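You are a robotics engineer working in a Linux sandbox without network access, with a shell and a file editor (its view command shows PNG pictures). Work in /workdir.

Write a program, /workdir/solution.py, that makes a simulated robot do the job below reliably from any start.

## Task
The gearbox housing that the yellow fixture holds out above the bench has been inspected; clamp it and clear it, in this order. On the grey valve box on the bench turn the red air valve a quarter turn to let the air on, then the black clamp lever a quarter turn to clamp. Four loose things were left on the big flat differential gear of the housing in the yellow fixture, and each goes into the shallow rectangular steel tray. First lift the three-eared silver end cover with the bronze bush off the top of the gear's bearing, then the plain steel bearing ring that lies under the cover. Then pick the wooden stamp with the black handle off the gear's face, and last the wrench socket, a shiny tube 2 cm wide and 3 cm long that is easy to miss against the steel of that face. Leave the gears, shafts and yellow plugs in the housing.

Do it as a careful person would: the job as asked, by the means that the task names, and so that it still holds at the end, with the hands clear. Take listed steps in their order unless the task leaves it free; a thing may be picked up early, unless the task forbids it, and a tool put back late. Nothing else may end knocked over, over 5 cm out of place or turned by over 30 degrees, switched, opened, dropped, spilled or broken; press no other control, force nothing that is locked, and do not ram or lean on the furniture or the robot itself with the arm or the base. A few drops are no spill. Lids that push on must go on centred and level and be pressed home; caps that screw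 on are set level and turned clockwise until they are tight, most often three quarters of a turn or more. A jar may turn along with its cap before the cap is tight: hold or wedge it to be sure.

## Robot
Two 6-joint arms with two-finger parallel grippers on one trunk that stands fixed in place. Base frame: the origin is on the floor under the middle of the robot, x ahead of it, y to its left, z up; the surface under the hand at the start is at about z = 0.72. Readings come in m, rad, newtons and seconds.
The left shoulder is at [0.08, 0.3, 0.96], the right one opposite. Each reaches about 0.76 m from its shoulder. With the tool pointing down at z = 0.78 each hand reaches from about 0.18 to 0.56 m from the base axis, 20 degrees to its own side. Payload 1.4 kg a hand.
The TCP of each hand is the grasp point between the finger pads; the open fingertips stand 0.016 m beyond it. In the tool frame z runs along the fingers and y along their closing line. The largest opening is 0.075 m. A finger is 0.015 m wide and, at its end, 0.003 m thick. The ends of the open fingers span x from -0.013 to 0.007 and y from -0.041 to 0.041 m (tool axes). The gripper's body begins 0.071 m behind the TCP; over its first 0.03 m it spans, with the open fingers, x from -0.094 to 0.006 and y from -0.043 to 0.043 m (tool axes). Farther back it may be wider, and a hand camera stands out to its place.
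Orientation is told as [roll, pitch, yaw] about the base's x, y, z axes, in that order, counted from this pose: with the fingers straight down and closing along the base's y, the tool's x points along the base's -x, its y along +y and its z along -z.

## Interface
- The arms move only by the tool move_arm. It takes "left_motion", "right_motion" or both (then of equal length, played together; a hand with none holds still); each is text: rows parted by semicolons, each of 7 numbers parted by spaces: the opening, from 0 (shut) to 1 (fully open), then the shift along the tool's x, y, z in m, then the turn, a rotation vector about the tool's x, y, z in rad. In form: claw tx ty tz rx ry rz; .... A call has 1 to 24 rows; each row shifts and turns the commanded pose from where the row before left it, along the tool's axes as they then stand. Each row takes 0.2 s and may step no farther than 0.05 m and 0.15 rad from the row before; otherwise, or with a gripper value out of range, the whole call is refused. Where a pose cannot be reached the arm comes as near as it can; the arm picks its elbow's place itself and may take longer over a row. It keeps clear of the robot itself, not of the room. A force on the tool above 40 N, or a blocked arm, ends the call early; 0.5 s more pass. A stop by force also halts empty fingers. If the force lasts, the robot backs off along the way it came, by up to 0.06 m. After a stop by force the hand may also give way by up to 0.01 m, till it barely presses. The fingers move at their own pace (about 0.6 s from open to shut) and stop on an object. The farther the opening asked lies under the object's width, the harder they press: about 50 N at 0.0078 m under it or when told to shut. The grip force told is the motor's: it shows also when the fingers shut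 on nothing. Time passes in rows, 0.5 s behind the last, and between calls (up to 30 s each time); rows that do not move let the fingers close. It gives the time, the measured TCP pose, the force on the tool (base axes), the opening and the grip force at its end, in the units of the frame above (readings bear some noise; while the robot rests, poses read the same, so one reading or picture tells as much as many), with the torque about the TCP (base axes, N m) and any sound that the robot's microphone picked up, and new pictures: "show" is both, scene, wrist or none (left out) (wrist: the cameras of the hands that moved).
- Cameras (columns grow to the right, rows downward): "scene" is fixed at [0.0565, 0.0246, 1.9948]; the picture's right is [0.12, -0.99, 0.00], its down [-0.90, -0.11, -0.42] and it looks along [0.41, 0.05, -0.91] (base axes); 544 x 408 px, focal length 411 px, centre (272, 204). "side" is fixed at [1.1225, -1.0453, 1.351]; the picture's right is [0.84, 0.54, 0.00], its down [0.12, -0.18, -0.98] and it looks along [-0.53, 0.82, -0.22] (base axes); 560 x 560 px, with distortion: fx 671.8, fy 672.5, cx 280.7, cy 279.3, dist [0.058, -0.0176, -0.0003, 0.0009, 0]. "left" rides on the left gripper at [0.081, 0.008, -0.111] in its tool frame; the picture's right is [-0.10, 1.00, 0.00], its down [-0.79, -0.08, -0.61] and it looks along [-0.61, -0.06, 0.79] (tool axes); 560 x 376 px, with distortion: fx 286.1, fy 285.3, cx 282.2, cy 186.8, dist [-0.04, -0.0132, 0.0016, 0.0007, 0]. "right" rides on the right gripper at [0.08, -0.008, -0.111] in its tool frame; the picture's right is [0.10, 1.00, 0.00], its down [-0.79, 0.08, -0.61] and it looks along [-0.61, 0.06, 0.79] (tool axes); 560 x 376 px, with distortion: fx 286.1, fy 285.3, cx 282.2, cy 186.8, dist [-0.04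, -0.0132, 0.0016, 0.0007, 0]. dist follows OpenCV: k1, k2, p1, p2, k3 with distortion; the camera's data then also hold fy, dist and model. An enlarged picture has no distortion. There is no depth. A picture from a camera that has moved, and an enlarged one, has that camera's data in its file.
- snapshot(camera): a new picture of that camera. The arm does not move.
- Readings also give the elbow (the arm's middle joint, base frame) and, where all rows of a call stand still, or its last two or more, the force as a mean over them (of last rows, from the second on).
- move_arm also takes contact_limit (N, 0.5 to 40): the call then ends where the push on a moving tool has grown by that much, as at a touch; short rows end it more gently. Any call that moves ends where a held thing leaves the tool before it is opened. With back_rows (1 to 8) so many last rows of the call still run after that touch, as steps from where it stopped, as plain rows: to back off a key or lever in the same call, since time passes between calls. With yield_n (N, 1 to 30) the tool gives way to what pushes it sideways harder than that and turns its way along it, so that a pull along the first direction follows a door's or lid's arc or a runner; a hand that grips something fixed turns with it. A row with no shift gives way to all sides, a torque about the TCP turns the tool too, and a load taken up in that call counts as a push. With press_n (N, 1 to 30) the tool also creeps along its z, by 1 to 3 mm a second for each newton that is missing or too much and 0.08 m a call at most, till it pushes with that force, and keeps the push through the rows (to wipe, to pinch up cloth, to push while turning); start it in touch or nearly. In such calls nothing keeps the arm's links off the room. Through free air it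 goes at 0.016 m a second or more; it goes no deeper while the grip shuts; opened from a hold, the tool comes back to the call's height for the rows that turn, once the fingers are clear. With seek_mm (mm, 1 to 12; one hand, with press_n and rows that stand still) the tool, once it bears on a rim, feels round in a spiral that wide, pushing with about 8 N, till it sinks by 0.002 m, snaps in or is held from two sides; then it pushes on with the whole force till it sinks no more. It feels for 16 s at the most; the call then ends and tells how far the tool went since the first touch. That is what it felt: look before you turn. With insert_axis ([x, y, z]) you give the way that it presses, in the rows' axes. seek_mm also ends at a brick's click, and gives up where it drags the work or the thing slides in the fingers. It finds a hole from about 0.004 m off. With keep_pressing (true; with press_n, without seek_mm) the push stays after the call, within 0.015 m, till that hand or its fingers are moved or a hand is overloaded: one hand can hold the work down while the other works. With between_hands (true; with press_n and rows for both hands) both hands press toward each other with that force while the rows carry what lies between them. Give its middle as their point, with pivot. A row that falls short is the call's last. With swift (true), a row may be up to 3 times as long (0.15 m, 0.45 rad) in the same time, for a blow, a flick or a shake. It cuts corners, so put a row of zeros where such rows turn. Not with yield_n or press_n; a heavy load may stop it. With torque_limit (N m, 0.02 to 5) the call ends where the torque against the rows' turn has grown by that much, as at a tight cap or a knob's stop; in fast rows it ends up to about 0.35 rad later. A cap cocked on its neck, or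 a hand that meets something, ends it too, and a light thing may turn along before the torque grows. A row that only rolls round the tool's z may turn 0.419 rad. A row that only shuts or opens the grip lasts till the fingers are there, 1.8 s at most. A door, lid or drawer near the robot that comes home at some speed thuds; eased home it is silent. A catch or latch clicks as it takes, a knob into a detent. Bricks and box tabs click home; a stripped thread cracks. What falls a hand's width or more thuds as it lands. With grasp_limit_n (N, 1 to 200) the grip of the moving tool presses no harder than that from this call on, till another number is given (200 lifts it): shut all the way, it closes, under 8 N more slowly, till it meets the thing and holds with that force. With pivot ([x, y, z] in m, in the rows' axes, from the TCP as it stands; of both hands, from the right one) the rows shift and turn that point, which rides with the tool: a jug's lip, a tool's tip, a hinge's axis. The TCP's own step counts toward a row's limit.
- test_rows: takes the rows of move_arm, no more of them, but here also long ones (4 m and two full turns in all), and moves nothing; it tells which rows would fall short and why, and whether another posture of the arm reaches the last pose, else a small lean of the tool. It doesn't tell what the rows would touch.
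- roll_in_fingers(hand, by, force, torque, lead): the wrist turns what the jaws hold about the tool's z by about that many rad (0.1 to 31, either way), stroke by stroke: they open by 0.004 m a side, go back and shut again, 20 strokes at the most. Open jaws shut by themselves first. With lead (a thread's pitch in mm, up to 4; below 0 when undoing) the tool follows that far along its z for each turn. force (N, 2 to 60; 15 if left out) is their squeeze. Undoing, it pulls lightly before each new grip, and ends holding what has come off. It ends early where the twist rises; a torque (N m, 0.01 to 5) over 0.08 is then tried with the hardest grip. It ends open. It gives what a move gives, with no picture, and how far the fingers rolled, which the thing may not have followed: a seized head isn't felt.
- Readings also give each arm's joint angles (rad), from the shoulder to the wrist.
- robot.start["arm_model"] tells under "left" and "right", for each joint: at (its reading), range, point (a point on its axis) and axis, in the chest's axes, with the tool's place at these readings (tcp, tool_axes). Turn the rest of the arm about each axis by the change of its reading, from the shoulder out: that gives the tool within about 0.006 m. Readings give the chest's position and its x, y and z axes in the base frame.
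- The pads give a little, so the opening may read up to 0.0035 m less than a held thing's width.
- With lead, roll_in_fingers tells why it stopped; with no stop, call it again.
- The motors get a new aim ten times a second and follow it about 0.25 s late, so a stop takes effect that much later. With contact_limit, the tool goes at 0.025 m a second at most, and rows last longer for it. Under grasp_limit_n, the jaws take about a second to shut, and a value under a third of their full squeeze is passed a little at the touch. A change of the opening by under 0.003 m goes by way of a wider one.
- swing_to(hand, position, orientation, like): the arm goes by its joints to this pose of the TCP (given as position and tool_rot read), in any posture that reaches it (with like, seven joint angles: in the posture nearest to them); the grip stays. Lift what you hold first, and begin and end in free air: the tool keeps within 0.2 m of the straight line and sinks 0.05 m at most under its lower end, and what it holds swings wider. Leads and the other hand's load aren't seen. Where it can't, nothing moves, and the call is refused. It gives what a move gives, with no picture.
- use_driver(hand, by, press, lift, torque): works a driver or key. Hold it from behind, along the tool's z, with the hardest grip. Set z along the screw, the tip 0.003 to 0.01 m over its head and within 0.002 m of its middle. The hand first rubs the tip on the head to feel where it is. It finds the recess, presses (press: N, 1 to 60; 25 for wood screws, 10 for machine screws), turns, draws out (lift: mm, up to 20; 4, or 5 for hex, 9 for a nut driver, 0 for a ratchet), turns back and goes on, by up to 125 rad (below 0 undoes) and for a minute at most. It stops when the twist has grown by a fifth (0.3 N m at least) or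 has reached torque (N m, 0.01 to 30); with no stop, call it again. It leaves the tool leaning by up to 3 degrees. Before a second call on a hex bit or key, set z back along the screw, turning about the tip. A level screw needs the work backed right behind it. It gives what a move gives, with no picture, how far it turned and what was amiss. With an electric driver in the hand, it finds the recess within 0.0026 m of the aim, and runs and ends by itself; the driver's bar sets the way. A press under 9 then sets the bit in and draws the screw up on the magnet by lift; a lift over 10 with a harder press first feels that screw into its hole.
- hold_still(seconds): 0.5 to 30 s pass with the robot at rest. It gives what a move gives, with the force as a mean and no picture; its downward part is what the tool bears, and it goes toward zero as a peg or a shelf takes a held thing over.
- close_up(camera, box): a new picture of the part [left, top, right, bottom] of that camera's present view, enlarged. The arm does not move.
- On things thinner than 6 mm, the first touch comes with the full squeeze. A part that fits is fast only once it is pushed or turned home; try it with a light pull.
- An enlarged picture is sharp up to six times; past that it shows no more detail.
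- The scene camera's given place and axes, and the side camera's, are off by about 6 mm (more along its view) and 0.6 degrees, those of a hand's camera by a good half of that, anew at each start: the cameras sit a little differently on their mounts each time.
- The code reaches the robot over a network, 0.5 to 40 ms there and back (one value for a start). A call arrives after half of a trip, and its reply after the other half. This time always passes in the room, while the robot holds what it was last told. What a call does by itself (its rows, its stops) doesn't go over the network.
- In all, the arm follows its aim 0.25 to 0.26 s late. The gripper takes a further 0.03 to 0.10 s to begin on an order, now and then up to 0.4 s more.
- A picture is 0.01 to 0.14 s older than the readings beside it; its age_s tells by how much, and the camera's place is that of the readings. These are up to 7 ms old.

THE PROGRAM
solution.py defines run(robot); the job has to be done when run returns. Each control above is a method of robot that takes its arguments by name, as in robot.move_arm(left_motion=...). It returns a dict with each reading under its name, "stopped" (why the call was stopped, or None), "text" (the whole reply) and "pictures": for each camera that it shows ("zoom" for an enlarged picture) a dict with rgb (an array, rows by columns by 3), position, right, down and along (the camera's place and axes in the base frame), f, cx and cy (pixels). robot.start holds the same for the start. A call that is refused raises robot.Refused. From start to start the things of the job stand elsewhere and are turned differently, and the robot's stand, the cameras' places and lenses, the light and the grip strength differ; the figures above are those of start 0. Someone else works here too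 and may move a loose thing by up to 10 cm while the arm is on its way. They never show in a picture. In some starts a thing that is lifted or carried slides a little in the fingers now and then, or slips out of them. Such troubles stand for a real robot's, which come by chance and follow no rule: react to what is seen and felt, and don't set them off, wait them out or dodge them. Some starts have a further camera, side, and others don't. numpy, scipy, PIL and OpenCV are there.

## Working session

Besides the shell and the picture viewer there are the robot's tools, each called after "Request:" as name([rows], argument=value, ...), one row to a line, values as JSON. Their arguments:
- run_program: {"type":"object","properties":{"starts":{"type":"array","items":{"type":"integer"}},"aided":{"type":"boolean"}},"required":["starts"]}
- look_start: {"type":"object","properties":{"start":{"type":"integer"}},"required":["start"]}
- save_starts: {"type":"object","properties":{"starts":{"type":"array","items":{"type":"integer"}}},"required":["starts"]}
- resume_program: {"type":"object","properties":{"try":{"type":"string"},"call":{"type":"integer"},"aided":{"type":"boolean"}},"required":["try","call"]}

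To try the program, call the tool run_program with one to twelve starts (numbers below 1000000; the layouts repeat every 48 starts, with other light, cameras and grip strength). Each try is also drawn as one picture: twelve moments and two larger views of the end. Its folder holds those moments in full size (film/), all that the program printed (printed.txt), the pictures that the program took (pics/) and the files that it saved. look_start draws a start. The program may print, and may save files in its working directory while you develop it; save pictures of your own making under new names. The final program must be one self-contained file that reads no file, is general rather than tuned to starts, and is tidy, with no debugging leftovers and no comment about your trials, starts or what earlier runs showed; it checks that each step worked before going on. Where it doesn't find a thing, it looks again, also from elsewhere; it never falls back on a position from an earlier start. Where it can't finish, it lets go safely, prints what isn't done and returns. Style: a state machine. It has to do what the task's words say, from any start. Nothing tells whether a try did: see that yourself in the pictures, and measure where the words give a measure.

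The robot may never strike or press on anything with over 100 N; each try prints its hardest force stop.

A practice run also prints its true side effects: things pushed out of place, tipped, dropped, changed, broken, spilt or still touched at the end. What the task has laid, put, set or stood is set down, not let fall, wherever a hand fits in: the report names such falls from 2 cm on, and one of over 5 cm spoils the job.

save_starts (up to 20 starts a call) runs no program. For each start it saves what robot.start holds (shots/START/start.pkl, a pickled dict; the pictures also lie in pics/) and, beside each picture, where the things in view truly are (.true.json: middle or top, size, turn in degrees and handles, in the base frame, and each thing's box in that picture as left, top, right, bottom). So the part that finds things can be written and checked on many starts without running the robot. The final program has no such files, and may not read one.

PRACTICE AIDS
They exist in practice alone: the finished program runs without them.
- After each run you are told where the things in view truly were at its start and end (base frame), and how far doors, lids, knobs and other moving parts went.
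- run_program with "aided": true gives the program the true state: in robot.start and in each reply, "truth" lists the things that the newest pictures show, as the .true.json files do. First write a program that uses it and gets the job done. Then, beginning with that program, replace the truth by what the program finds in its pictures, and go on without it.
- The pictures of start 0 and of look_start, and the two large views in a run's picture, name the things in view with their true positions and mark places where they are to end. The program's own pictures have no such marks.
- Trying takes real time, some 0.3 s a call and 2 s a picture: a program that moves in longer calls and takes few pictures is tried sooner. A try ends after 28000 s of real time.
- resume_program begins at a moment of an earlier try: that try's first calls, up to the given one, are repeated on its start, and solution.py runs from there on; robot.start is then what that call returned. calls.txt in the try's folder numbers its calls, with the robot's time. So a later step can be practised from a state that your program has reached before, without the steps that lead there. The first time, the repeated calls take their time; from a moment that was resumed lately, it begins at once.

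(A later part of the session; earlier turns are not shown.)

```bash
cd /workdir; ls runs/056_start52 | head -50; cut -c1-220 runs/056_start52/log.txt | sed -n 1,200p
```

```text
calls.txt
d001.jpg
d002.jpg
d003.jpg
d004.jpg
d005.jpg
d006.jpg
d007.jpg
d008.jpg
d009.jpg
d010.jpg
d011.jpg
d012.jpg
d013.jpg
d014.jpg
d015.jpg
d016.jpg
d017.jpg
d018.jpg
d019.jpg
d020.jpg
d021.jpg
d022.jpg
d023.jpg
d024.jpg
d025.jpg
d026.jpg
d027.jpg
d028.jpg
d029.jpg
d030.jpg
d031.jpg
d032.jpg
d033.jpg
d034.jpg
d035.jpg
d036.jpg
d037.jpg
d038.jpg
d039.jpg
d040.jpg
d041.jpg
d042.jpg
d043.jpg
d044.jpg
d045.jpg
d046.jpg
d047.jpg
d048.jpg
d049.jpg
[  0.0] STATE survey end cover real 1
[  0.0]   seek other4 [] at [641.1 -80.6 775. ] yaw 0 moved [-0.1 21.3  0. ] e 0.65 t 0.82
[  0.0]     TRUTH red air valve [630. -96. 794.] None tilt None None
[  0.0]     TRUTH black clamp lever [ 646. -205.  794.] None tilt None None
[  0.0]     TRUTH bearing end cover [ 680.  296. 1227.] -90.0 tilt 0 [1.217, 1.237]
[  0.0]     TRUTH steel drip tray [ 426. -122.  732.] -46.0 tilt 0 [0.72, 0.745]
[  0.0]     TRUTH bearing outer ring [ 677.  299. 1209.] -90.0 tilt 0 [1.201, 1.217]
[  0.0]     TRUTH inspection stamp [ 608.  258. 1195.] -59.0 tilt 0 [1.161, 1.229]
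[  0.0]     TRUTH socket [ 615.  340. 1175.] -90.0 tilt 0 [1.161, 1.189]
[  0.0]   seek other4 [1] at [640.7 -81.7 775. ] yaw 0 moved [-0.4 -1.1  0. ] e 0.66 t 0.95
[  0.0]   seek other7 [] at [ 682.3  296.3 1161. ] yaw 0 moved [ 82.3 296.3   0. ] e 0.46 t 0.53
[  0.0]   seek other7 [2] at [ 682.9  297.3 1161. ] yaw 0 moved [0.6 1.  0. ] e 0.41 t 0.27
[  0.0]   seek bearing end cover [3] at [ 684.8  294.8 1217. ] yaw -60 moved [ 1.9 -2.6  0. ] e 0.74 t 0.11
[  0.0]   seek other33 [4] at [ 682.4  298.5 1161. ] yaw 0 moved [-0.5  1.1  0. ] e 0.71 t 0.00
[  0.0]   seek steel drip tray [] at [ 441.3 -122.5  720. ] yaw -46 moved [  21.3 -122.5    0. ] e 0.62 t 0.00
[  0.0]   seek steel drip tray [5] at [ 442.5 -124.8  720. ] yaw -46 moved [ 1.2 -2.2  0. ] e 0.64 t 0.00
[  0.0] STATE view_levers end cover real 12
[  6.5]   move [ 564.  -165.6  890. ] dip 62 miss [ 1.1  3.2 -4.9] lag [ 1.1  3.2 -4.9] w 0.0 elbow 1.201
[  6.5]   register levers 6 e 0.79 off [ 9.4 -3.   4.3] [-0.5 -2.2  3.2] change [ 9.4 -3.   4.3] [-0.5 -2.2  3.2] q [-0.9 -0.1 -0.1 -2.  -0.9  2.4] [-0.1 -1.2 -0. ]
[  6.5]   seek other2 [7] at [640.7 -81.7 775. ] yaw -91 moved [0. 0. 0.] e 0.67 t 1.00
[  6.5] STATE turn_lever end cover real 18
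[  9.8]   move [ 607.  -123.4  858.4] dip 46 miss [-5.7 -1.  -4.9] lag [ -5.    1.2 -10.1] w 0.0 elbow 1.375
[ 11.3]   move [ 607.  -123.4  833.4] dip 46 miss [1.4 0.5 2.3] lag [-3.5  1.8 -7.9] w 0.0 elbow 1.436
[ 13.0]   move [ 607.  -123.4  793.4] dip 46 miss [ 0.5 -0.4 -0.1] lag [-3.   1.4 -8. ] w 0.0 elbow 1.471
[ 14.2]   move [ 615.5 -127.8  793.4] dip 46 miss [ 3.7 -3.   2.6] lag [ 0.7 -1.5 -5.4] w 0.0 elbow 1.442
[ 15.3]   move [ 620.1 -129.3  793.4] dip 46 miss [-1.4  1.3  0.1] lag [-0.7 -0.2 -5.2] w 0.0 elbow 1.395
[ 16.4]   move [ 631.1 -131.   793.4] dip 46 miss [ 8.  -0.3  1.1] lag [ 7.4 -0.3 -4.3] w 0.0 elbow 1.333
[ 17.6]   move [ 632.8 -131.   793.4] dip 46 miss [ 1.9 -0.2  1. ] lag [ 9.3 -0.4 -3.4] w 0.0 elbow 1.302
[ 18.7]   move [ 640.7 -130.2  793.4] dip 46 miss [ 0.  -0.6  1.6] lag [ 9.4 -1.1 -1.8] w 0.0 elbow 1.253
[ 19.9]   move [ 650.  -127.5  793.4] dip 46 miss [ 0.1 -0.8  1.7] lag [ 9.5 -1.9 -0.1] w 0.0 elbow 1.164
[ 21.0]   move [ 658.4 -122.9  793.4] dip 46 miss [0.7 0.7 1.5] lag [10.2 -1.2  1.3] w 0.0 elbow 1.091
[ 22.1]   move [ 664.6 -117.7  793.4] dip 46 miss [-1.3  3.2  0.4] lag [8.9 2.  1.7] w 0.0 elbow 1.009
[ 23.3]   move [ 669.8 -111.6  793.4] dip 46 miss [-2.5  3.9 -0.6] lag [6.4 5.8 1.1] w 0.0 elbow 0.93
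[ 24.4]   move [ 673.8 -104.7  793.4] dip 46 miss [-1.   4.7 -0.7] lag [ 5.3 10.4  0.3] w 0.0 elbow 0.883
[ 25.6]   move [676.2 -98.8 793.4] dip 46 miss [-5.6  0.5 -3.1] lag [-0.3 10.8 -2.6] w 0.0 elbow 0.791
[ 26.8]   heard heard: click
[ 26.8]   move [678.1 -89.3 793.4] dip 46 miss [-3.8  6.2 -2.2] lag [-4.2 16.8 -4.8] w 0.0 elbow 0.763
[ 27.7]   move [678.1 -89.3 793.4] dip 46 miss [-3.4  5.9 -2.6] lag [-7.6 22.6 -7.4] w 0.0 elbow 0.763
[ 28.6]   move [678.1 -89.3 793.4] dip 46 miss [-3.1  5.5 -2.5] lag [-10.7  28.  -10. ] w 0.0 elbow 0.716
[ 30.4]   move [681.2 -94.8 795.9] dip 46 miss [-0.1  2.4  1. ] lag [-0.1  2.4  1. ] w 0.0 elbow 0.728
[ 31.5]   move [681.3 -97.2 854.8] dip 46 miss [ 2.7  4.  17.7] lag [ 2.9  4.1 17.5] w 0.0 elbow 0.586
[ 31.5] STATE view_levers end cover real 57
[ 33.3]   move [ 564.  -165.6  890. ] dip 62 miss [-2.9 -1.5  4.1] lag [-2.9 -1.6  4.1] w 0.0 elbow 1.201
[ 33.3]     TRUTH red air valve [646. -80. 794.] None tilt None None
[ 33.3]   register levers 8 e 0.78 off [ 8.7 -0.1  3.6] [-0.5 -2.3  3. ] change [-0.7  2.5 -0.2] [-0.1 -0.1 -0.2] q [-0.8 -0.1 -0.1 -2.1 -1.   2.3] [-0.9  0.1 -0.1]
[ 33.3]   seek other2 [9] at [640.7 -81.7 775. ] yaw 0 moved [0. 0. 0.] e 0.66 t 1.00
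[ 33.3] STATE turn_lever end cover real 65
[ 36.5]   move [ 663.8 -173.7  859. ] dip 50 miss [ 6.  -2.8 -9.8] lag [ 3.8 -4.2 -5.2] w 0.0 elbow 0.918
[ 38.4]   move [ 663.8 -173.7  834. ] dip 50 miss [-3.5  0.8 -3.4] lag [ 0.3 -3.6 -8.5] w 0.0 elbow 0.918
[ 40.4]   move [ 663.8 -173.7  794. ] dip 50 miss [-1.8  1.5 -2.4] lag [ -1.5  -2.1 -10.9] w 0.0 elbow 0.995
[ 41.5]   move [ 671.2 -182.1  794. ] dip 50 miss [ 2.3 -1.8  2.9] lag [ 0.8 -3.8 -8. ] w 0.0 elbow 0.963
[ 42.6]   move [ 674.4 -187.7  794. ] dip 50 miss [-0.7  0.3  1.6] lag [ 0.2 -3.6 -6.4] w 0.0 elbow 0.906
[ 43.8]   move [ 677.8 -196.7  794. ] dip 50 miss [ 0.6 -7.1 -0.2] lag [  0.8 -10.5  -6.6] w 0.0 elbow 0.883
[ 44.9]   move [ 678.5 -199.8  794. ] dip 50 miss [ 0.1 -9.1 -0.7] lag [  0.9 -19.5  -7.3] w 0.0 elbow 0.876
[ 46.0]   move [ 678.7 -201.4  794. ] dip 50 miss [ -0.4 -10.3  -1.1] lag [  0.5 -29.8  -8.2] w 0.0 elbow 0.894
[ 47.2]   move [ 678.7 -201.4  794. ] dip 50 miss [-0.4 -9.5 -1. ] lag [ -0.  -39.3  -9.1] w 0.0 elbow 0.895
[ 48.3]   move [ 678.7 -201.4  794. ] dip 50 miss [-0.9 -8.6 -1. ] lag [ -1.  -47.9  -9.9] w 0.0 elbow 0.888
[ 49.4]   move [ 678.9 -203.   794. ] dip 50 miss [-0.4 -9.2 -0.9] lag [ -1.4 -57.1 -10.7] w 0.0 elbow 0.888
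[ 50.6]   move [ 679.1 -204.6  794. ] dip 50 miss [-0.3 -9.9 -0.9] lag [ -1.7 -66.9 -11.4] w 0.0 elbow 0.902
[ 51.7]   move [ 679.1 -204.6  794. ] dip 50 miss [-6.7 60.7 -2.6] lag [ -8.6  -6.8 -14.4] w 0.0 elbow 0.888
[ 53.0]   move [ 685.8 -265.3  796.5] dip 50 miss [-0.1 -0.4 -1.4] lag [-0.1 -0.4 -1.4] w 0.0 elbow 0.878
[ 54.2]   move [ 685.9 -264.9  857.9] dip 50 miss [ 1.8 -0.6 13.2] lag [ 1.8 -0.6 13. ] w 0.0 elbow 0.742
[ 54.2] STATE view_levers end cover real 111
[ 55.9]   move [ 564.  -165.6  890. ] dip 62 miss [-4.2  0.3  3.2] lag [-4.2  0.3  3.2] w 0.0 elbow 1.169
[ 55.9]     TRUTH black clamp lever [ 636. -219.  794.] None tilt None None
[ 55.9]   register levers 10 e 0.80 off [ 9.2 -3.2  3.2] [-0.3 -2.4  3.1] change [ 0.5 -3.  -0.3] [ 0.2 -0.   0.1] q [-0.9 -0.  -0.1 -2.2 -0.8  2.3] [-1.1 -1.4 -0.3]
[ 55.9]   seek other2 [11] at [ 641.5 -206.7  775. ] yaw -70 moved [0. 0. 0.] e 0.54 t 0.77
[ 55.9] STATE turn_lever end cover real 118
[ 59.3]   move [ 678.5 -216.3  859. ] dip 50 miss [ 7.  -3.  -9.3] lag [ 2.8 -2.6 -5.9] w 0.0 elbow 0.833
[ 61.0]   move [ 678.5 -216.3  834. ] dip 50 miss [-4.1  1.  -4.9] lag [ -1.4  -1.7 -10.7] w 0.0 elbow 0.834
[ 62.9]   move [ 678.5 -216.3  794. ] dip 50 miss [-2.2  0.8 -1.4] lag [ -3.7  -1.  -12. ] w 0.0 elbow 0.918
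[ 64.1]   move [ 675.8 -225.5  794. ] dip 50 miss [-2.6 -6.6  2.7] lag [-6.3 -7.6 -9.2] w 0.0 elbow 0.944
[ 65.2]   move [ 674.4 -228.5  794. ] dip 50 miss [-2.6 -6.4  2.9] lag [ -8.9 -13.9  -6.1] w 0.0 elbow 0.988
[ 66.4]   move [ 672.9 -231.3  794. ] dip 50 miss [-1.8  2.2  0.9] lag [-10.8 -11.8  -5.2] w 0.0 elbow 0.998
[ 67.5]   move [ 666.1 -240.2  794. ] dip 50 miss [-1.8  0.3 -2.1] lag [-12.6 -11.5  -7.2] w 0.0 elbow 1.066
[ 68.4]   heard heard: click
[ 68.4]   move [ 662.6 -243.5  794. ] dip 50 miss [-2.8  0.2 -2.6] lag [-15.4 -11.4  -9.8] w 0.0 elbow 1.098
[ 69.4]   move [ 662.6 -243.5  794. ] dip 50 miss [-2.5  0.4 -2.5] lag [-18.  -11.1 -12.1] w 0.0 elbow 1.124
[ 70.3]   move [ 662.6 -243.5  794. ] dip 50 miss [-1.8  0.9 -2.7] lag [-19.9 -10.2 -14.7] w 0.0 elbow 1.115
[ 71.2]   move [ 662.6 -243.5  794. ] dip 50 miss [-0.1  1.  -3.6] lag [-20.   -9.3 -18.3] w 0.0 elbow 1.1
[ 72.8]   move [ 662.7 -244.4  797.6] dip 50 miss [-0.3 -0.1 -1.5] lag [-0.3 -0.1 -1.5] w 0.0 elbow 1.093
[ 73.9]   move [ 663.  -244.3  859.1] dip 50 miss [ 1.  -1.4 11. ] lag [ 1.1 -1.4 10.9] w 0.0 elbow 0.979
[ 73.9] STATE view_levers end cover real 139
[ 75.4]   move [ 564.  -165.6  890. ] dip 62 miss [-4.  -0.7  5.8] lag [-4.  -0.8  5.8] w 0.0 elbow 1.168
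[ 75.4]     TRUTH black clamp lever [ 630. -221.  794.] None tilt None None
[ 75.4]   register levers 12 e 0.81 off [ 9.3 -2.4  3.4] [-0.4 -2.3  3.2] change [0.1 0.8 0.2] [-0.1  0.   0.1] q [-0.9 -0.1 -0.1 -2.1 -0.9  2.4] [-0.7 -1.  -0.2]
[ 75.4]   seek other2 [13] at [ 641.5 -206.7  775. ] yaw -91 moved [0. 0. 0.] e 0.62 t 0.74
[ 75.4] STATE leave_levers end cover real 143
[ 80.9]   move [ 273.  -529.8  980.2] dip 80 miss [ 2.9 -1.4 -6.3] lag [-0.9 -2.3 -0.3] w 75.1 elbow 1.632
[ 80.9] STATE view_bench end cover real 146
[ 84.7]   move [ 452.9  298.4 1270. ] dip 30 miss [ 1.2 -1.   1.3] lag [ 1.2 -1.   1.3] w 74.8 elbow 0.714
[ 86.7]   move [ 402.1  112.3 1270. ] dip 30 miss [-1.5  0.6  0.2] lag [-0.2 -0.4  1.5] w 74.8 elbow 0.707
[ 88.5]   move [ 292.6   -6.2 1270. ] dip 30 miss [ 0.1 -1.8 -2.4] lag [-0.2 -2.2 -0.9] w 74.8 elbow 0.721
[ 88.5] STATE meet_tray end cover real 157
[ 96.1]   move [377.6 -48.7 880. ] dip 76 miss [-2.2  1.2 -4.4] lag [-2.4 -1.  -5.3] w 74.8 elbow 1.101
[ 96.1]   register tray 14 e 0.50 off [ 8.8 -9.3 10.6] [ 0.6 -4.2 -1.2] change [ 8.8 -9.3 10.6] [ 0.6 -4.2 -1.2] q [-0.3 -0.6 -0.5 -3.  -0.7  0.9] [-2.1  2.4  1.9]
[ 96.1]   seek steel drip tray [] at [ 440.6 -123.5  720. ] yaw -46 moved [-1.9  1.3  0. ] e 0.45 t 0.00
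[ 96.1] STATE view_gear end cover real 167
[102.8]   move [ 452.9  298.4 1270. ] dip 30 miss [4.1 3.1 2.5] lag [ 1.8  2.1 -2.6] w 45.1 elbow 0.726
[102.8]   seek bearing end cover [15] at [ 684.8  294.8 1217. ] yaw -60 moved [0.1 0.  0. ] e 0.74 t 0.07
[102.8]   seek inspection stamp [16] at [ 612.9  256.4 1161. ] yaw -59 moved [-70.1 -41.    0. ] e 0.51 t 0.61
[102.8]   seek inspection stamp [17] at [ 612.9  256.4 1161. ] yaw -59 moved [0. 0. 0.] e 0.52 t 0.61
[102.8]   register gear 18 e 0.27 off [-9.8  0.7 18.8] [-0.  -5.2 -2.3] change [-9.8  0.7 18.8] [-0.  -5.2 -2.3] q [-0.4 -1.1 -0.7 -3.4 -0.3  2.1] [-11.9   0.2  -3.7]
[107.9]   move [ 580.6  295.7 1270.7] dip 12 miss [-1.  -1.7  3.7] lag [0.9 0.2 0.9] w 45.1 elbow 0.757
[107.9]   register gear 19 e 0.38 off [-9.9 -0.4 19.9] [-0.6 -3.9 -1.5] change [ 2.1 -2.1 -4.2] [-0.4  1.2  0.7] q [-0.3 -0.9 -0.6 -2.5  0.3  1.4] [-9.6 -2.5 -1.8]
[107.9] STATE choose_grip end cover real 185
[107.9]   plan_grip end cover slide 0 [ 674.5  297.1 1246.3] heading -13 dip 3 merit 12.9 room 13.3 gap 2.3 q [-0.07, 0.65, 0.64, 0.41, 1.27, -0.04]
[107.9] STATE approach end cover real 191
[113.5]   move [ 596.4  314.4 1268.3] dip 3 miss [-2.6  2.1  1.5] lag [-1.7  2.4  2.4] w 45.1 elbow 1.096
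[114.6]   move [ 620.8  309.  1268.3] dip 3 miss [ 4.  -3.  -3.9] lag [ 2.1 -0.7 -1.5] w 45.1 elbow 0.965
[114.6]   register gear 20 e 0.38 off [-13.1  -0.5  20.6] [-0.9 -3.4  0.3] change [-0.8  0.  -0.5] [-0.3  0.3  0.4] q [-0.3 -0.9 -0.6 -2.2  0.4  0.9] [-10.1  -4.   -1.3]
[114.6]   seek bearing end cover [21] at [ 683.2  295.4 1217. ] yaw -60 moved [-1.7  0.7  0. ] e 0.33 t 0.52
[118.2]   move [ 641.3  304.4 1259.9] dip 3 miss [ 1.5 -0.6 -1.9] lag [ 3.6 -1.4 -3.5] w 45.1 elbow 0.834
[118.2]   register gear 22 e 0.40 off [-10.3  -2.   19.7] [-1.6 -2.8 -0.1] change [ 2.5 -1.7 -1.2] [-0.7  0.7 -0.3] q [-0.2 -1.  -0.6 -1.4  1.3  1. ] [-6.9 -6.9 -0.1]
[118.2]   seek bearing end cover [23] at [ 684.8  294.7 1217. ] yaw -60 moved [-0.1 -0.1  0. ] e 0.30 t 0.34
[118.2]   plan_grip end cover slide 0 [ 677.5  296.4 1245.1] heading -13 dip 4 merit 15.0 room 13.2 gap 2.2 q [-0.08, 0.67, 0.59, 0.43, 1.25, -0.04]
[118.2] STATE close_in end cover real 203
[121.8]   move [ 661.2  300.  1255.5] dip 3 miss [-0.7 -0.2  2. ] lag [ 2.9 -1.6 -1.6] w 45.1 elbow 0.733
[121.8]   aim [ 661.2  300.  1255.5] from [-0.7 -0.2  2. ] to [-0.7 -0.2  2. ] dip 3.3 F [-8.2 -0.3 -4.3]
[123.1]   move [ 678.8  296.1 1250.5] dip 3 miss [ 0.9 -0.3 -5.7] lag [ 3.6 -2.  -7.2] w 45.1 elbow 0.614
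[125.0]   aim [ 677.5  296.4 1245.1] from [ -0.4   0.  -11.1] to [-0.2 -0.4 -1.9] dip 3.3 F [3.2 0.3 2.7]
[126.3]   jaws 0.0 0.0286 F [1.4 0.  1.7]
[126.3] STATE lift end cover real 212
[127.9]   move [ 670.9  298.4 1268.8] dip 3 miss [-8.3  0.2 38.2] lag [-6.6 -1.4 27.9] w 28.6 elbow 0.431
[129.9]   move [ 670.9  298.4 1268.8] dip 3 miss [ 1.3  0.3 -1. ] lag [-5.1 -1.1 28.5] w 28.6 elbow 0.374
[133.7]   STOP stopped in row 14 (left hand): the arm was blocked; the commanded pose is now the measured one
[133.7]   move [ 452.9  298.4 1270. ] dip 10 miss [-0.4 -1.4 27.1] lag [0. 0. 0.] w 28.6 elbow 1.52
[133.7] STATE carry end cover real 223
[133.7]     TRUTH bearing end cover [ 455.  304. 1177.] -79.0 tilt 17 [1.153, 1.201]
[133.7]   seek steel drip tray [] at [ 441.  -122.9  720. ] yaw -46 moved [-1.5  1.9  0. ] e 0.62 t 0.00
[133.7]     TRUTH bearing end cover [ 457.  304. 1197.] -78.0 tilt 15 [1.175, 1.218]
[133.7]   seek steel drip tray [24] at [ 438.3 -120.4  720. ] yaw -46 moved [-2.7  2.4  0. ] e 0.67 t 0.00
[133.7] STATE lay_down end cover real 227
[133.7]   plan_place [ 415.5 -153.5  757.5] [-49.6  32.    0. ] gap 32.2 local [ 18. -40.   4.]
[145.4]   move [ 425.4 -105.2  880. ] dip 52 miss [-26.4 -12.1 -17.4] lag [-26.2 -11.3 -17.2] w 28.6 elbow 1.292
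[145.4]     TRUTH bearing end cover [429. -90. 869.] -126.0 tilt 45 [0.823, 0.914]
[145.4]   register tray 25 e 0.53 off [  2.8 -11.3  12.7] [-0.7 -4.5 -2.1] change [-5.8 -3.5 -3.7] [-0.9 -0.3 -0.8] q [ 0.  -0.5 -0.1 -3.9  0.4  1.9] [-8.   0.7  0.2]
[145.4]   seek steel drip tray [] at [ 437.3 -121.6  720. ] yaw -46 moved [-1.1 -1.2  0. ] e 0.88 t 0.00
[148.9]   move [ 415.5 -153.5  837.5] dip 32 miss [-8.9 -0.7  1.9] lag [-32.2 -10.7 -13.7] w 28.6 elbow 1.672
[150.3]   move [ 415.5 -153.5  817.5] dip 32 miss [-7.3 -0.1 -2.1] lag [-33.6  -8.8 -13.4] w 28.6 elbow 1.688
[151.4]   move [ 415.5 -153.5  808.5] dip 32 miss [-6.  -2.1 -1.7] lag [-33.   -9.1 -12.5] w 28.6 elbow 1.71
[153.0]   move [ 415.5 -153.5  780.5] dip 32 miss [-6.5 -3.2 -1.9] lag [-33.6 -10.6 -12.2] w 28.6 elbow 1.712
[154.7]   move [ 415.5 -153.5  751.5] dip 32 miss [-33.7  -3.8 -20.7] lag [-33.6  -3.  -20.2] w 29.4 elbow 1.63
[156.0]   jaws 0.6 0.0449 F [-3.1  1.6  1.1]
[158.2]   move [ 404.6 -140.6  800.1] dip 32 miss [-37.9  -1.2 -19.9] lag [-38.   -0.1 -19.1] w 44.9 elbow 1.731
[159.3]   move [ 402.6 -138.3  837.5] dip 32 miss [-13.1  -1.2  -4.6] lag [-40.   -0.9 -17.8] w 44.9 elbow 1.798
[159.3] STATE check_laid end cover real 253
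[161.7]   move [373.5 -44.3 880. ] dip 76 miss [-2.1 -0.1 -8.6] lag [-29.6  -0.7 -20.5] w 44.9 elbow 1.126
[161.7]     TRUTH bearing end cover [ 435. -152.  734.] -121.0 tilt 0 [0.724, 0.744]
[161.7]   register tray 26 e 0.43 off [  1.9 -11.9   7.4] [-0.8 -4.6 -1. ] change [-1.9  0.9  2.4] [-0.2 -0.1  0.9] q [ 0.2 -0.7 -0.2 -3.8  0.6  1.2] [-9.4  2.2  0.6]
[161.7]   seek steel drip tray [] at [ 438.5 -121.8  720. ] yaw -46 moved [ 0.1 -1.3  0. ] e 0.47 t 0.00
[161.7]   seek bearing end cover [27] at [ 446.1 -152.4  724. ] yaw -91 moved [24.   8.8  0. ] e 0.43 t 0.78
[161.7] STATE view_gear bearing ring real 257
[168.2]   move [ 452.9  298.4 1270. ] dip 26 miss [ 26.2   0.4 -10.6] lag [  1.3  -0.3 -28.2] w 74.9 elbow 0.909
[168.2]   seek bearing outer ring [28] at [ 681.7  297.2 1201. ] yaw 0 moved [-1.2 -0.2  0. ] e 0.81 t 0.00
[168.2]   seek inspection stamp [29] at [ 612.9  256.4 1161. ] yaw -59 moved [-0.  0.  0.] e 0.53 t 0.61
[168.2]   odd_spot [ 616.9  330.3 1161. ] 2.74
[168.2]   register gear 30 e 0.31 off [-5.5 -2.8 21. ] [-1.3 -4.2 -1.5] change [ 3.8 -0.3  6.6] [ 0.2 -1.3 -0.5] q [-0.3 -0.6 -0.6 -3.   1.   1.5] [-9.2 -6.4  3.2]
[172.4]   move [ 577.4  297.7 1270.7] dip 12 miss [  3.1  -2.4 -14.3] lag [  4.1  -2.8 -43. ] w 74.9 elbow 0.744
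[172.4]   register gear 31 e 0.39 off [-10.9  -0.8  20.1] [-1.3 -4.4 -2. ] change [-3.   1.3 -4.4] [-0.  -0.2 -0.5] q [-0.3 -0.6 -0.7 -3.1  1.   2.1] [-12.3  -4.9  -2.1]
[172.4] STATE choose_grip bearing ring real 269
[172.4]   plan_grip stamp slide 24 [ 609.6  256.7 1211.7] heading -5 dip 12 merit 25.4 room 20.3 gap 43.2 q [0.07, 0.33, 1.11, 0.41, 1.53, -0.04]
[172.4] STATE approach bearing ring real 380
[204.6]   move [ 529.9  263.2 1270.7] dip 12 miss [-4.6 -0.1 -0. ] lag [ -2.5  -1.6 -29.8] w 49.9 elbow 1.107
[206.1]   move [ 554.8  261.2 1233.7] dip 12 miss [  2.1   1.7 -12.4] lag [ -0.9   0.1 -42.1] w 49.9 elbow 1.218
[206.1]   register gear 32 e 0.48 off [-12.2  -1.3  21. ] [-1.  -4.7 -1.6] change [-2.3 -0.2  0.6] [ 0.4 -0.3  0.4] q [-0.1 -0.8 -0.5 -3.5  0.7  1.7] [-14.3  -3.2  -2.6]
[206.1]   seek inspection stamp [33] at [ 614.9  256.2 1161. ] yaw -59 moved [ 2.  -0.2  0. ] e 0.60 t 0.37
[211.9]   move [ 575.8  260.8 1225.3] dip 12 miss [ 1.2  0.5 -7.8] lag [  0.3   0.6 -37.8] w 49.9 elbow 1.15
[211.9]   register gear 34 e 0.45 off [-13.2  -3.3  20. ] [-1.1 -4.4 -1.7] change [-1.5 -2.1 -1.2] [-0.1  0.2 -0.3] q [ 0.  -0.8 -0.3 -3.4  1.   2. ] [-15.6  -4.4  -2.4]
[211.9]   seek inspection stamp [35] at [ 613.8  256.4 1161. ] yaw -59 moved [ 0.9 -0.1  0. ] e 0.65 t 0.19
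[211.9]   plan_grip stamp slide 24 [ 609.6  256.8 1211.7] heading -7 dip 12 merit 25.3 room 19.6 gap 43.2 q [0.05, 0.35, 1.08, 0.43, 1.49, -0.05]
[211.9] STATE close_in bearing ring real 423
[218.1]   move [ 593.8  258.7 1221.8] dip 11 miss [ -0.8   1.2 -11.5] lag [ -1.1   1.7 -41.3] w 49.9 elbow 1.107
[220.0]   aim [ 593.8  258.7 1221.8] from [ -0.8   1.2 -11.5] to [ 3.  -1.3 -0.2] dip 12.5 F [-4.4 -0.2 -3.5]
[221.6]   move [ 611.7  256.6 1216.8] dip 11 miss [  2.   -0.4 -13.9] lag [ -1.4   0.4 -43.6] w 49.9 elbow 1.031
[224.4]   aim [ 609.6  256.8 1211.7] from [ -0.   -0.2 -19. ] to [ 4.3 -0.2 -2.2] dip 13.4 F [-3.8  0.1 -2.8]
[225.7]   jaws 0.0 0.0229 F [-4.6 -0.2  0.3]
[225.7] STATE slide_aside bearing ring real 431
[227.8]   move [ 611.8  246.3 1213.4] dip 14 miss [  1.5  -1.8 -11.9] lag [ -3.1  -2.  -41.6] w 22.9 elbow 0.927
[229.7]   aim [ 611.8  246.3 1213.4] from [  1.5  -1.8 -11.9] to [ 5.3 -0.7 -2.8] dip 15.0 F [2.1 0.1 1.4]
[231.1]   jaws 0.6666666666666667 0.0497 F [-2.   1.4 -2. ]
[233.6]   move [ 556.5  246.6 1246. ] dip 15 miss [-2.9  1.3 -4.7] lag [ -6.8  -1.1 -34.2] w 49.7 elbow 0.998
[233.6] STATE view_gear bearing ring real 438
[235.2]   move [ 452.9  298.4 1270. ] dip 26 miss [2.  1.1 6. ] lag [ -3.9   0.1 -23.3] w 74.4 elbow 0.916
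[235.2]     TRUTH inspection stamp [ 606.  251. 1195.] -52.0 tilt 0 [1.161, 1.229]
[235.2]   seek bearing outer ring [36] at [ 681.7  297.2 1201. ] yaw 0 moved [-0.  0.  0.] e 0.81 t 0.00
[235.2]   seek inspection stamp [37] at [ 611.7  248.5 1161. ] yaw -51 moved [-7.6  1.4  0. ] e 0.66 t 0.62
[235.2]   odd_spot [ 616.9  330.3 1161. ] 2.75
[235.2]   register gear 38 e 0.32 off [-8.5 -4.7 18.9] [-1.1 -5.  -2.8] change [ 2.5 -1.5  2.8] [-0.  -0.5 -0.9] q [-0.2 -0.6 -0.1 -4.2  0.9  2.8] [-16.1  -6.4  -0.5]
[240.0]   move [ 577.4  297.7 1270.7] dip 12 miss [  8.8  -0.4 -19.3] lag [  4.6  -0.4 -42.9] w 74.4 elbow 0.649
[240.0]   register gear 39 e 0.51 off [-13.   -0.6  18.7] [-1.9 -4.7 -2.9] change [-0.4  3.7 -3.7] [-0.7  0.3 -0.2] q [-0.5 -0.4 -0.3 -4.   1.3  2.9] [-17.2  -6.8  -2.4]
[240.0] STATE choose_grip bearing ring real 455
[240.0]   plan_grip stamp slide 24 [ 608.4  249.2 1211.7] heading -12 dip 12 merit 25.1 room 22.2 gap 43.2 q [0.04, 0.36, 1.06, 0.45, 1.38, -0.09]
[240.0] STATE approach bearing ring real 534
[272.4]   move [ 530.1  265.2 1270.7] dip 12 miss [-6.4 -1.4  4.6] lag [ -3.4  -1.6 -25.1] w 49.7 elbow 1.063
[273.7]   move [ 554.6  260.2 1233.7] dip 12 miss [  3.3   0.3 -15.4] lag [ -0.6  -1.3 -40.5] w 49.7 elbow 1.168
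[273.7]   register gear 40 e 0.43 off [-16.4  -0.3  20.8] [-2.7 -4.2 -1.5] change [-4.4  0.6  2.2] [-0.7  0.3  0.4] q [-0.5 -0.6 -0.4 -3.4  1.9  2.3] [-19.9  -8.6  -0.4]
[273.7]   seek inspection stamp [41] at [ 610.4  249.  1161. ] yaw -51 moved [-1.3  0.5  0. ] e 0.50 t 0.44
[279.3]   move [ 574.9  254.7 1225.3] dip 12 miss [-0.3 -1.4 -7.8] lag [ -1.5  -2.4 -37.8] w 49.7 elbow 1.131
[279.3]   register gear 42 e 0.45 off [-16.7   0.2  19.9] [-2.2 -3.9 -1.9] change [-0.6  0.2 -1.4] [ 0.5  0.4 -0.2] q [-0.5 -0.6 -0.4 -3.   1.4  2.5] [-19.9  -7.   -0.2]
```

```bash
cd /workdir; cut -c1-220 runs/056_start52/log.txt | sed -n 200,300p
```

```text
[279.3]   register gear 42 e 0.45 off [-16.7   0.2  19.9] [-2.2 -3.9 -1.9] change [-0.6  0.2 -1.4] [ 0.5  0.4 -0.2] q [-0.5 -0.6 -0.4 -3.   1.4  2.5] [-19.9  -7.   -0.2]
[279.3]   seek inspection stamp [43] at [ 609.6  248.8 1161. ] yaw -51 moved [-2.1  0.3  0. ] e 0.62 t 0.25
[279.3]   plan_grip stamp slide 24 [ 608.4  249.  1211.7] heading -10 dip 12 merit 25.2 room 22.7 gap 43.2 q [0.05, 0.37, 1.07, 0.42, 1.43, -0.07]
[279.3] STATE close_in bearing ring real 562
[284.7]   move [ 592.7  251.7 1221.8] dip 11 miss [  1.3   0.3 -14.3] lag [ -0.7  -1.4 -44.1] w 49.7 elbow 1.1
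[287.5]   aim [ 592.7  251.7 1221.8] from [  1.3   0.3 -14.3] to [ 5.  -0.7 -1.1] dip 12.4 F [-3.4  0.8 -2.2]
[289.1]   move [ 610.5  248.7 1216.8] dip 11 miss [  1.1  -2.  -14.5] lag [ -2.3  -2.6 -44.3] w 49.7 elbow 1.005
[291.9]   aim [ 608.4  249.  1211.7] from [ -1.   -1.6 -19.7] to [ 6.  -1.3 -3.1] dip 14.0 F [-2.7  0.  -1.2]
[293.2]   jaws 0.0 0.0231 F [-2.1 -0.1  0. ]
[293.2] STATE slide_aside bearing ring real 569
[295.3]   move [ 609.7  239.1 1214.3] dip 14 miss [  1.8  -2.1 -12.2] lag [ -2.2  -3.1 -41.9] w 23.0 elbow 0.899
[297.2]   aim [ 609.7  239.1 1214.3] from [  1.8  -2.1 -12.2] to [ 5.8  0.7 -3.6] dip 15.6 F [-4.   1.6 -3.7]
[298.5]   jaws 0.6666666666666667 0.05 F [-3.2  0.6 -2.4]
[301.1]   move [ 554.5  239.9 1248.6] dip 16 miss [-3.3  0.1 -4.1] lag [ -7.   -1.2 -33.7] w 50.0 elbow 0.967
[301.1] STATE view_gear bearing ring real 578
[302.6]   move [ 452.9  298.4 1270. ] dip 26 miss [3.  2.  5.7] lag [ -3.1   0.9 -23.5] w 74.9 elbow 0.929
[302.6]     TRUTH inspection stamp [ 598.  232. 1193.] -48.0 tilt 18 [1.157, 1.23]
[302.6]   seek bearing outer ring [44] at [ 681.7  297.2 1201. ] yaw 0 moved [-0.  0.  0.] e 0.80 t 0.00
[302.6]   seek inspection stamp [45] at [ 618.1  242.1 1161. ] yaw -52 moved [-1.1  3.   0. ] e 0.14 t 0.37
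[302.6]   seek inspection stamp [46] at [ 635.5  216.2 1161. ] yaw -19 moved [-47.4 -81.2   0. ] e 0.22 t 0.24
[302.6]   seek inspection stamp [47] at [ 634.4  213.9 1161. ] yaw -28 moved [-1.1 -2.3  0. ] e 0.30 t 0.24
[302.6]   seek inspection stamp [48] at [ 635.5  216.2 1161. ] yaw -19 moved [-47.4 -81.2   0. ] e 0.22 t 0.24
[302.6]   odd_spot [ 616.9  330.3 1161. ] 2.84
[302.6]   register gear 49 e 0.28 off [-11.1  -4.3  21. ] [-1.3 -4.6 -2.5] change [ 4.3 -3.4  4.4] [ 0.7 -0.6  0.1] q [-0.6 -0.3 -0.1 -4.2  0.6  2.4] [-20.4  -8.9   4.1]
[309.0]   move [ 577.4  297.7 1270.7] dip 12 miss [  8.5  -1.6 -20.2] lag [  5.4  -1.  -44.1] w 74.9 elbow 0.616
[309.0]   register gear 50 e 0.42 off [-13.5  -2.9  18.2] [-1.3 -4.9 -2. ] change [ 1.4  0.2 -5.6] [ 0.1 -0.4  0.4] q [-0.6  0.2 -0.5 -4.7  0.5  2. ] [-22.3  -8.7  -1.5]
[309.0] STATE choose_grip bearing ring real 593
[309.0]   plan_grip bearing ring slide 0 [ 671.8  299.9 1209.1] heading -15 dip 6 merit 17.4 room 6.4 gap 6.0 q [-0.1, 0.65, 0.71, 0.41, 1.19, -0.08]
[309.0] STATE approach bearing ring real 603
[316.6]   move [ 594.6  320.9 1269.1] dip 6 miss [  0.8   2.3 -17.6] lag [  3.4   1.4 -47.2] w 74.9 elbow 0.77
[318.2]   move [ 618.8  314.3 1231.1] dip 6 miss [ -0.1  -1.1 -22.7] lag [  1.2  -0.3 -52.5] w 74.9 elbow 0.899
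[318.2]   register gear 51 e 0.26 off [-19.2  -1.4  17.9] [-0.6 -5.   1.5] change [-3.1  0.1 -0.1] [ 0.8 -0.5  1.5] q [-0.8  0.3 -0.3 -5.5 -0.5  0.7] [-26.2  -8.6  -2.7]
[318.2]   seek bearing outer ring [52] at [ 682.5  297.3 1201. ] yaw 0 moved [0.8 0.1 0. ] e 0.47 t 0.00
[321.8]   move [ 639.   308.8 1231.1] dip 6 miss [ -1.   -0.8 -24.5] lag [ -1.3  -1.1 -54.3] w 74.9 elbow 0.634
[321.8]   register gear 53 e 0.30 off [-19.2  -1.5  16.5] [-0.1 -4.7  2. ] change [-0.1 -0.2 -1.5] [0.5 0.4 0.6] q [-0.8  0.4 -0.4 -5.1 -1.  -0. ] [-25.9  -7.7  -2.4]
[321.8]   seek bearing outer ring [54] at [ 683.9  297.3 1201. ] yaw 0 moved [2.2 0.2 0. ] e 0.42 t 0.00
[321.8]   plan_grip bearing ring slide 0 [ 671.8  299.9 1209.1] heading -15 dip 6 merit 17.1 room 6.4 gap 6.0 q [-0.09, 0.68, 0.64, 0.44, 1.22, -0.04]
[321.8] STATE close_in bearing ring real 614
[325.6]   move [ 655.9  304.2 1219.5] dip 5 miss [ -0.3  -0.7 -21.1] lag [ -1.3  -1.4 -51.1] w 74.9 elbow 0.646
[329.4]   aim [ 655.9  304.2 1219.5] from [ -0.3  -0.7 -21.1] to [ 2.3 -0.8  1.2] dip 7.2 F [-2.6 -0.1 -2.1]
[330.9]   move [ 673.3  299.5 1214.5] dip 5 miss [-2.2 -2.5 -9. ] lag [ -5.4  -3.8 -38.9] w 74.9 elbow 0.422
[333.7]   aim [ 671.8  299.9 1209.1] from [ -3.6  -2.1 -14.3] to [ 4.4 -1.6 -4.3] dip 7.9 F [2.6 1.2 1.9]
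[333.7] TROUBLE the fingers did not get the bearing ring
[333.7] STATE recover bearing ring real 621
[335.8]   STOP rm can: row 8 (row 8: the arm is stretched; short by 0.008 m and 0.017 rad)
[339.2]   move [ 590.1  321.8 1258.4] dip 8 miss [-8.2 -2.  15.9] lag [-7.7 -1.8 15.6] w 74.9 elbow 0.843
[339.2] STATE view_gear bearing ring real 625
[340.9]   move [ 452.9  298.4 1270. ] dip 26 miss [  0.9  -0.9 -10. ] lag [-6.9 -2.7  5.6] w 74.9 elbow 0.623
[340.9]   seek bearing outer ring [55] at [ 681.7  297.2 1201. ] yaw 0 moved [-0.  0.  0.] e 0.80 t 0.00
[340.9]   seek inspection stamp [56] at [ 618.4  242.1 1161. ] yaw -52 moved [-0.8  3.1  0. ] e 0.13 t 0.38
[340.9]   seek inspection stamp [57] at [ 635.6  216.1 1161. ] yaw -20 moved [-47.3 -81.2   0. ] e 0.21 t 0.24
[340.9]   seek inspection stamp [58] at [ 634.4  213.9 1161. ] yaw -29 moved [-1.2 -2.2  0. ] e 0.30 t 0.23
[340.9]   seek inspection stamp [59] at [ 635.6  216.1 1161. ] yaw -20 moved [-47.3 -81.2   0. ] e 0.21 t 0.24
[340.9]   odd_spot [ 616.9  330.3 1161. ] 2.84
[340.9]   register gear 60 e 0.30 off [-7.  -1.3 16.3] [-1.  -5.3 -2.2] change [3.7 3.5 2.1] [-1.2 -0.2 -2. ] q [-1.   0.8  0.1 -6.2  0.1  1.8] [-27.8  -7.7   1.5]
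[347.9]   move [ 576.7  297.7 1269.7] dip 8 miss [ 4.6 -3.5 -2.9] lag [-2.  -5.7  3.2] w 74.9 elbow 0.962
[347.9]   register gear 61 e 0.27 off [-16.   -0.8  19.8] [-1.  -5.4 -2.2] change [-1.9 -1.4  1.2] [ 0.2 -0.  -0.3] q [-0.9  0.7  0.  -6.1  0.1  2.1] [-28.8  -7.6   1.8]
[347.9] STATE choose_grip bearing ring real 641
[347.9]   plan_grip bearing ring slide 0 [ 671.8  299.9 1209.1] heading -15 dip 6 merit 12.1 room 6.4 gap 6.0 q [-0.09, 0.68, 0.65, 0.45, 1.2, -0.08]
[347.9] STATE approach bearing ring real 664
[363.3]   move [ 594.6  320.9 1269.1] dip 6 miss [0.9 5.2 5.8] lag [-0.9 -0.5  8.8] w 74.9 elbow 0.859
[364.9]   move [ 618.8  314.3 1231.1] dip 6 miss [ 2.2 -3.2 -6.4] lag [ 0.9 -3.7  2.5] w 74.9 elbow 0.962
[364.9]   register gear 62 e 0.35 off [-13.9   1.2  18. ] [-1.4 -5.2 -0.2] change [ 4.4 -0.3 -0.2] [-0.1 -0.4 -0.2] q [-0.7  0.9 -0.2 -6.5  0.3  2.5] [-26.   -7.    0.7]
[364.9]   seek bearing outer ring [63] at [ 683.9  298.9 1201. ] yaw 0 moved [2.3 1.8 0. ] e 0.49 t 0.00
[369.1]   move [ 639.   308.8 1231.1] dip 6 miss [-0.5  1.2  3.6] lag [ 0.4 -2.4  6.2] w 74.9 elbow 0.852
[369.1]   register gear 64 e 0.25 off [-12.8   2.4  16.9] [-1.7 -5.3 -0.6] change [ 0.7  1.3 -0.7] [-0.3  0.  -0.2] q [-0.8  0.9 -0.1 -6.5  0.5  2.6] [-25.7  -7.2   0.5]
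[369.1]   seek bearing outer ring [65] at [ 684.5  299.4 1201. ] yaw 0 moved [2.9 2.3 0. ] e 0.46 t 0.00
[369.1]   plan_grip bearing ring slide 0 [ 671.8  299.9 1209.1] heading -15 dip 6 merit 12.4 room 6.4 gap 6.0 q [-0.09, 0.66, 0.68, 0.45, 1.19, -0.09]
[369.1] STATE close_in bearing ring real 680
[373.0]   move [ 655.9  304.2 1219.5] dip 5 miss [ 1.5 -0.9  2.7] lag [ 2.2 -3.2  8.6] w 74.9 elbow 0.822
[373.9]   aim [ 655.9  304.2 1219.5] from [ 1.5 -0.9  2.7] to [-0.2 -0.7 -1.9] dip 4.3 F [-3.5 -0.3 -1. ]
[375.3]   move [ 673.3  299.5 1214.5] dip 5 miss [ 0.4  0.7 -2.6] lag [ 1.1 -3.   4.4] w 74.9 elbow 0.668
[379.0]   aim [ 671.8  299.9 1209.1] from [-1.1  1.1 -7.9] to [-2.2  0.   0.1] dip 5.8 F [-3.1  0.4 -1.6]
[380.4]   jaws 0.0 0.0654 F [-2.7  0.9 -0.8]
[380.4] STATE lift bearing ring real 687
[381.9]   move [ 668.3  301.5 1231. ] dip 5 miss [-4.5  0.6 26.4] lag [-4.8 -2.  34.6] w 65.4 elbow 0.354
[383.5]   move [ 668.3  301.5 1231. ] dip 5 miss [  3.3   1.6 -18.6] lag [-2.9 -0.6 17.4] w 65.4 elbow 0.51
[386.7]   move [ 452.9  298.4 1270. ] dip 10 miss [-3.8 -4.8  7.3] lag [-6.1 -5.1 24.2] w 65.4 elbow 1.401
[386.7] STATE carry bearing ring real 695
[386.7]     TRUTH bearing outer ring [ 460.  307. 1238.] -76.0 tilt 9 [1.224, 1.253]
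[386.7]   seek steel drip tray [] at [ 440.7 -122.5  720. ] yaw -46 moved [ 2.4 -2.1  0. ] e 0.63 t 0.00
[386.7]     TRUTH bearing outer ring [ 458.  307. 1260.] -75.0 tilt 6 [1.247, 1.272]
[386.7]   seek steel drip tray [66] at [ 438.3 -120.4  720. ] yaw -46 moved [-2.4  2.1  0. ] e 0.67 t 0.00
[386.7] STATE lay_down bearing ring real 698
[386.7]   plan_place [440.3 -56.1 741.8] [-34.6  44.    0. ] gap 8.7 local [-36.  48.   4.]
[399.9]   move [440.3 -56.1 821.8] dip 44 miss [ 18.6  -2.4 -18.7] lag [11.7 -7.6  5.6] w 65.4 elbow 1.848
[399.9]     TRUTH bearing outer ring [415. -57. 834.] -110.0 tilt 36 [0.803, 0.865]
[399.9]   register tray 67 e 0.51 off [ 3.4 -8.8 15.4] [ 0.5 -4.8 -2. ] change [ 2.5  1.9 -1.2] [ 0.4 -0.2 -0.2] q [ 0.1 -0.6 -0.3 -4.   0.2  1.3] [-7.4  4.9 -1.2]
[399.9]   seek steel drip tray [] at [ 437.8 -120.2  720. ] yaw -46 moved [-0.5  0.3  0. ] e 0.71 t 0.00
[403.8]   move [440.3 -56.1 801.8] dip 44 miss [5.9 0.6 2.7] lag [17.5 -7.2  7.8] w 65.4 elbow 1.789
[404.9]   move [440.3 -56.1 790.9] dip 44 miss [-1.8  3.5 -4.7] lag [15.5 -3.6  3.4] w 65.4 elbow 1.778
[406.7]   move [440.3 -56.1 762.9] dip 44 miss [-0.8  1.7 -1.2] lag [14.6 -1.8  2.3] w 65.4 elbow 1.789
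[408.4]   move [440.3 -56.1 735.8] dip 44 miss [ 5.1  1.5 -5.9] lag [ 5.   1.5 -5.9] w 65.4 elbow 1.812
[409.8]   jaws 1.0 0.075 F [-1.1  1.3  2.8]
[412.1]   move [428.4 -47.9 787.7] dip 44 miss [7.2 0.1 5.7] lag [ 7.3 -0.1  5.4] w 75.0 elbow 1.88
[413.2]   move [423.8 -44.7 821.8] dip 44 miss [ 4.1 -1.1  5.6] lag [11.6 -1.4 10.7] w 75.0 elbow 1.876
[413.2] STATE check_laid bearing ring real 728
[415.2]   move [373.5 -44.3 880. ] dip 76 miss [ -4.5  -1.5 -13.1] lag [ 6.9 -2.7 -2. ] w 75.0 elbow 1.091
[415.2]     TRUTH bearing outer ring [425. -63. 732.] -105.0 tilt 0 [0.724, 0.74]
[415.2]   register tray 68 e 0.47 off [ 4.  -9.5  7. ] [-0.7 -5.  -1.2] change [-0.4  0.6  1.2] [-0.3 -0.1 -0.1] q [ 0.2 -0.8 -0.4 -3.8  0.5  1.4] [-8.   5.2 -1.5]
[415.2]   seek steel drip tray [] at [ 438.2 -121.6  720. ] yaw -46 moved [-0.1 -1.1  0. ] e 0.52 t 0.00
```

```bash
cd /workdir; grep -H "STOP" runs/04[4-9]_*/log.txt runs/05*/log.txt | cut -c1-260 | sed 's/runs\///; s/\/log.txt//' | head -80; grep -h "out of reach" runs/056_start52/moves.txt | cut -c150-900
```

```text
044_start19:[342.3]   STOP stopped in row 3 (right hand): the arm was blocked (forearm on something outside); the commanded pose is now the measured one
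046_start23:[158.9]   STOP rm can: row 1 (row 1: the arm can't take that pose from this posture; short by 0.0 m and 0.07 rad)
046_start26:[199.5]   STOP stopped in row 24 (left hand): the held thing left the tool; the commanded pose is now the measured one
046_start27:[237.8]   STOP stopped in row 4 (left hand): the held thing left the tool; the commanded pose is now the measured one
046_start29:[237.6]   STOP stopped in row 5 (left hand): the held thing left the tool; the commanded pose is now the measured one
048_start42:[169.3]   STOP rm can: row 1 (row 1: the arm can't take that pose from this posture; short by 0.0 m and 0.052 rad)
048_start42:[470.9]   STOP rm can: row 1 (row 1: the arm can't take that pose from this posture; short by 0.0 m and 0.07 rad)
048_start47:[258.2]   STOP stopped in row 5 (left hand): the held thing left the tool; the commanded pose is now the measured one
049_start2:[ 96.7]   STOP rm can: row 1 (row 1: the arm can't take that pose from this posture; short by 0.0 m and 0.052 rad)
049_start28:[366.7]   STOP rm can: row 7 (row 7: joint 4 at its end (1 is at the shoulder); short by 0.01 m and 0.0 rad)
050_start3001:[243.1]   STOP stopped in row 6 (left hand): the held thing left the tool; the commanded pose is now the measured one
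050_start3003:[252.4]   STOP stopped in row 4 (left hand): the held thing left the tool; the commanded pose is now the measured one
051_start3009:[207.6]   STOP stopped in row 2 (left hand): the arm was blocked (hand on something outside); the commanded pose is now the measured one
051_start3009:[240.3]   STOP stopped in row 5 (left hand): the held thing left the tool; the commanded pose is now the measured one
051_start3015:[256.7]   STOP stopped in row 24 (left hand): the held thing left the tool; the commanded pose is now the measured one
056_start3009:[157.7]   STOP stopped in row 4 (left hand): the held thing left the tool; the commanded pose is now the measured one
056_start3009:[324.2]   STOP stopped in row 4 (left hand): the force on the tool passed its limit at 40 N (the readings are from after the stop); the commanded pose is now the measured one
056_start3038:[223.4]   STOP stopped in row 20 (left hand): the held thing left the tool; the commanded pose is now the measured one
056_start3039:[147.3]   STOP stopped in row 22 (left hand): the held thing left the tool; the commanded pose is now the measured one
056_start3039:[300.7]   STOP stopped in row 24 (left hand): the held thing left the tool; the commanded pose is now the measured one
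056_start3043:[238.1]   STOP stopped in row 7 (right hand): the held thing left the tool; the commanded pose is now the measured one
056_start52:[133.7]   STOP stopped in row 14 (left hand): the arm was blocked; the commanded pose is now the measured one
056_start52:[335.8]   STOP rm can: row 8 (row 8: the arm is stretched; short by 0.008 m and 0.017 rad)
8, 1.22, -0.03] ['left hand out of reach, approached as far as the arm can: row 8 (row 8: the arm is stretched; short by 0.008 m and 0.017 rad)', 'stops so far: 1']
```

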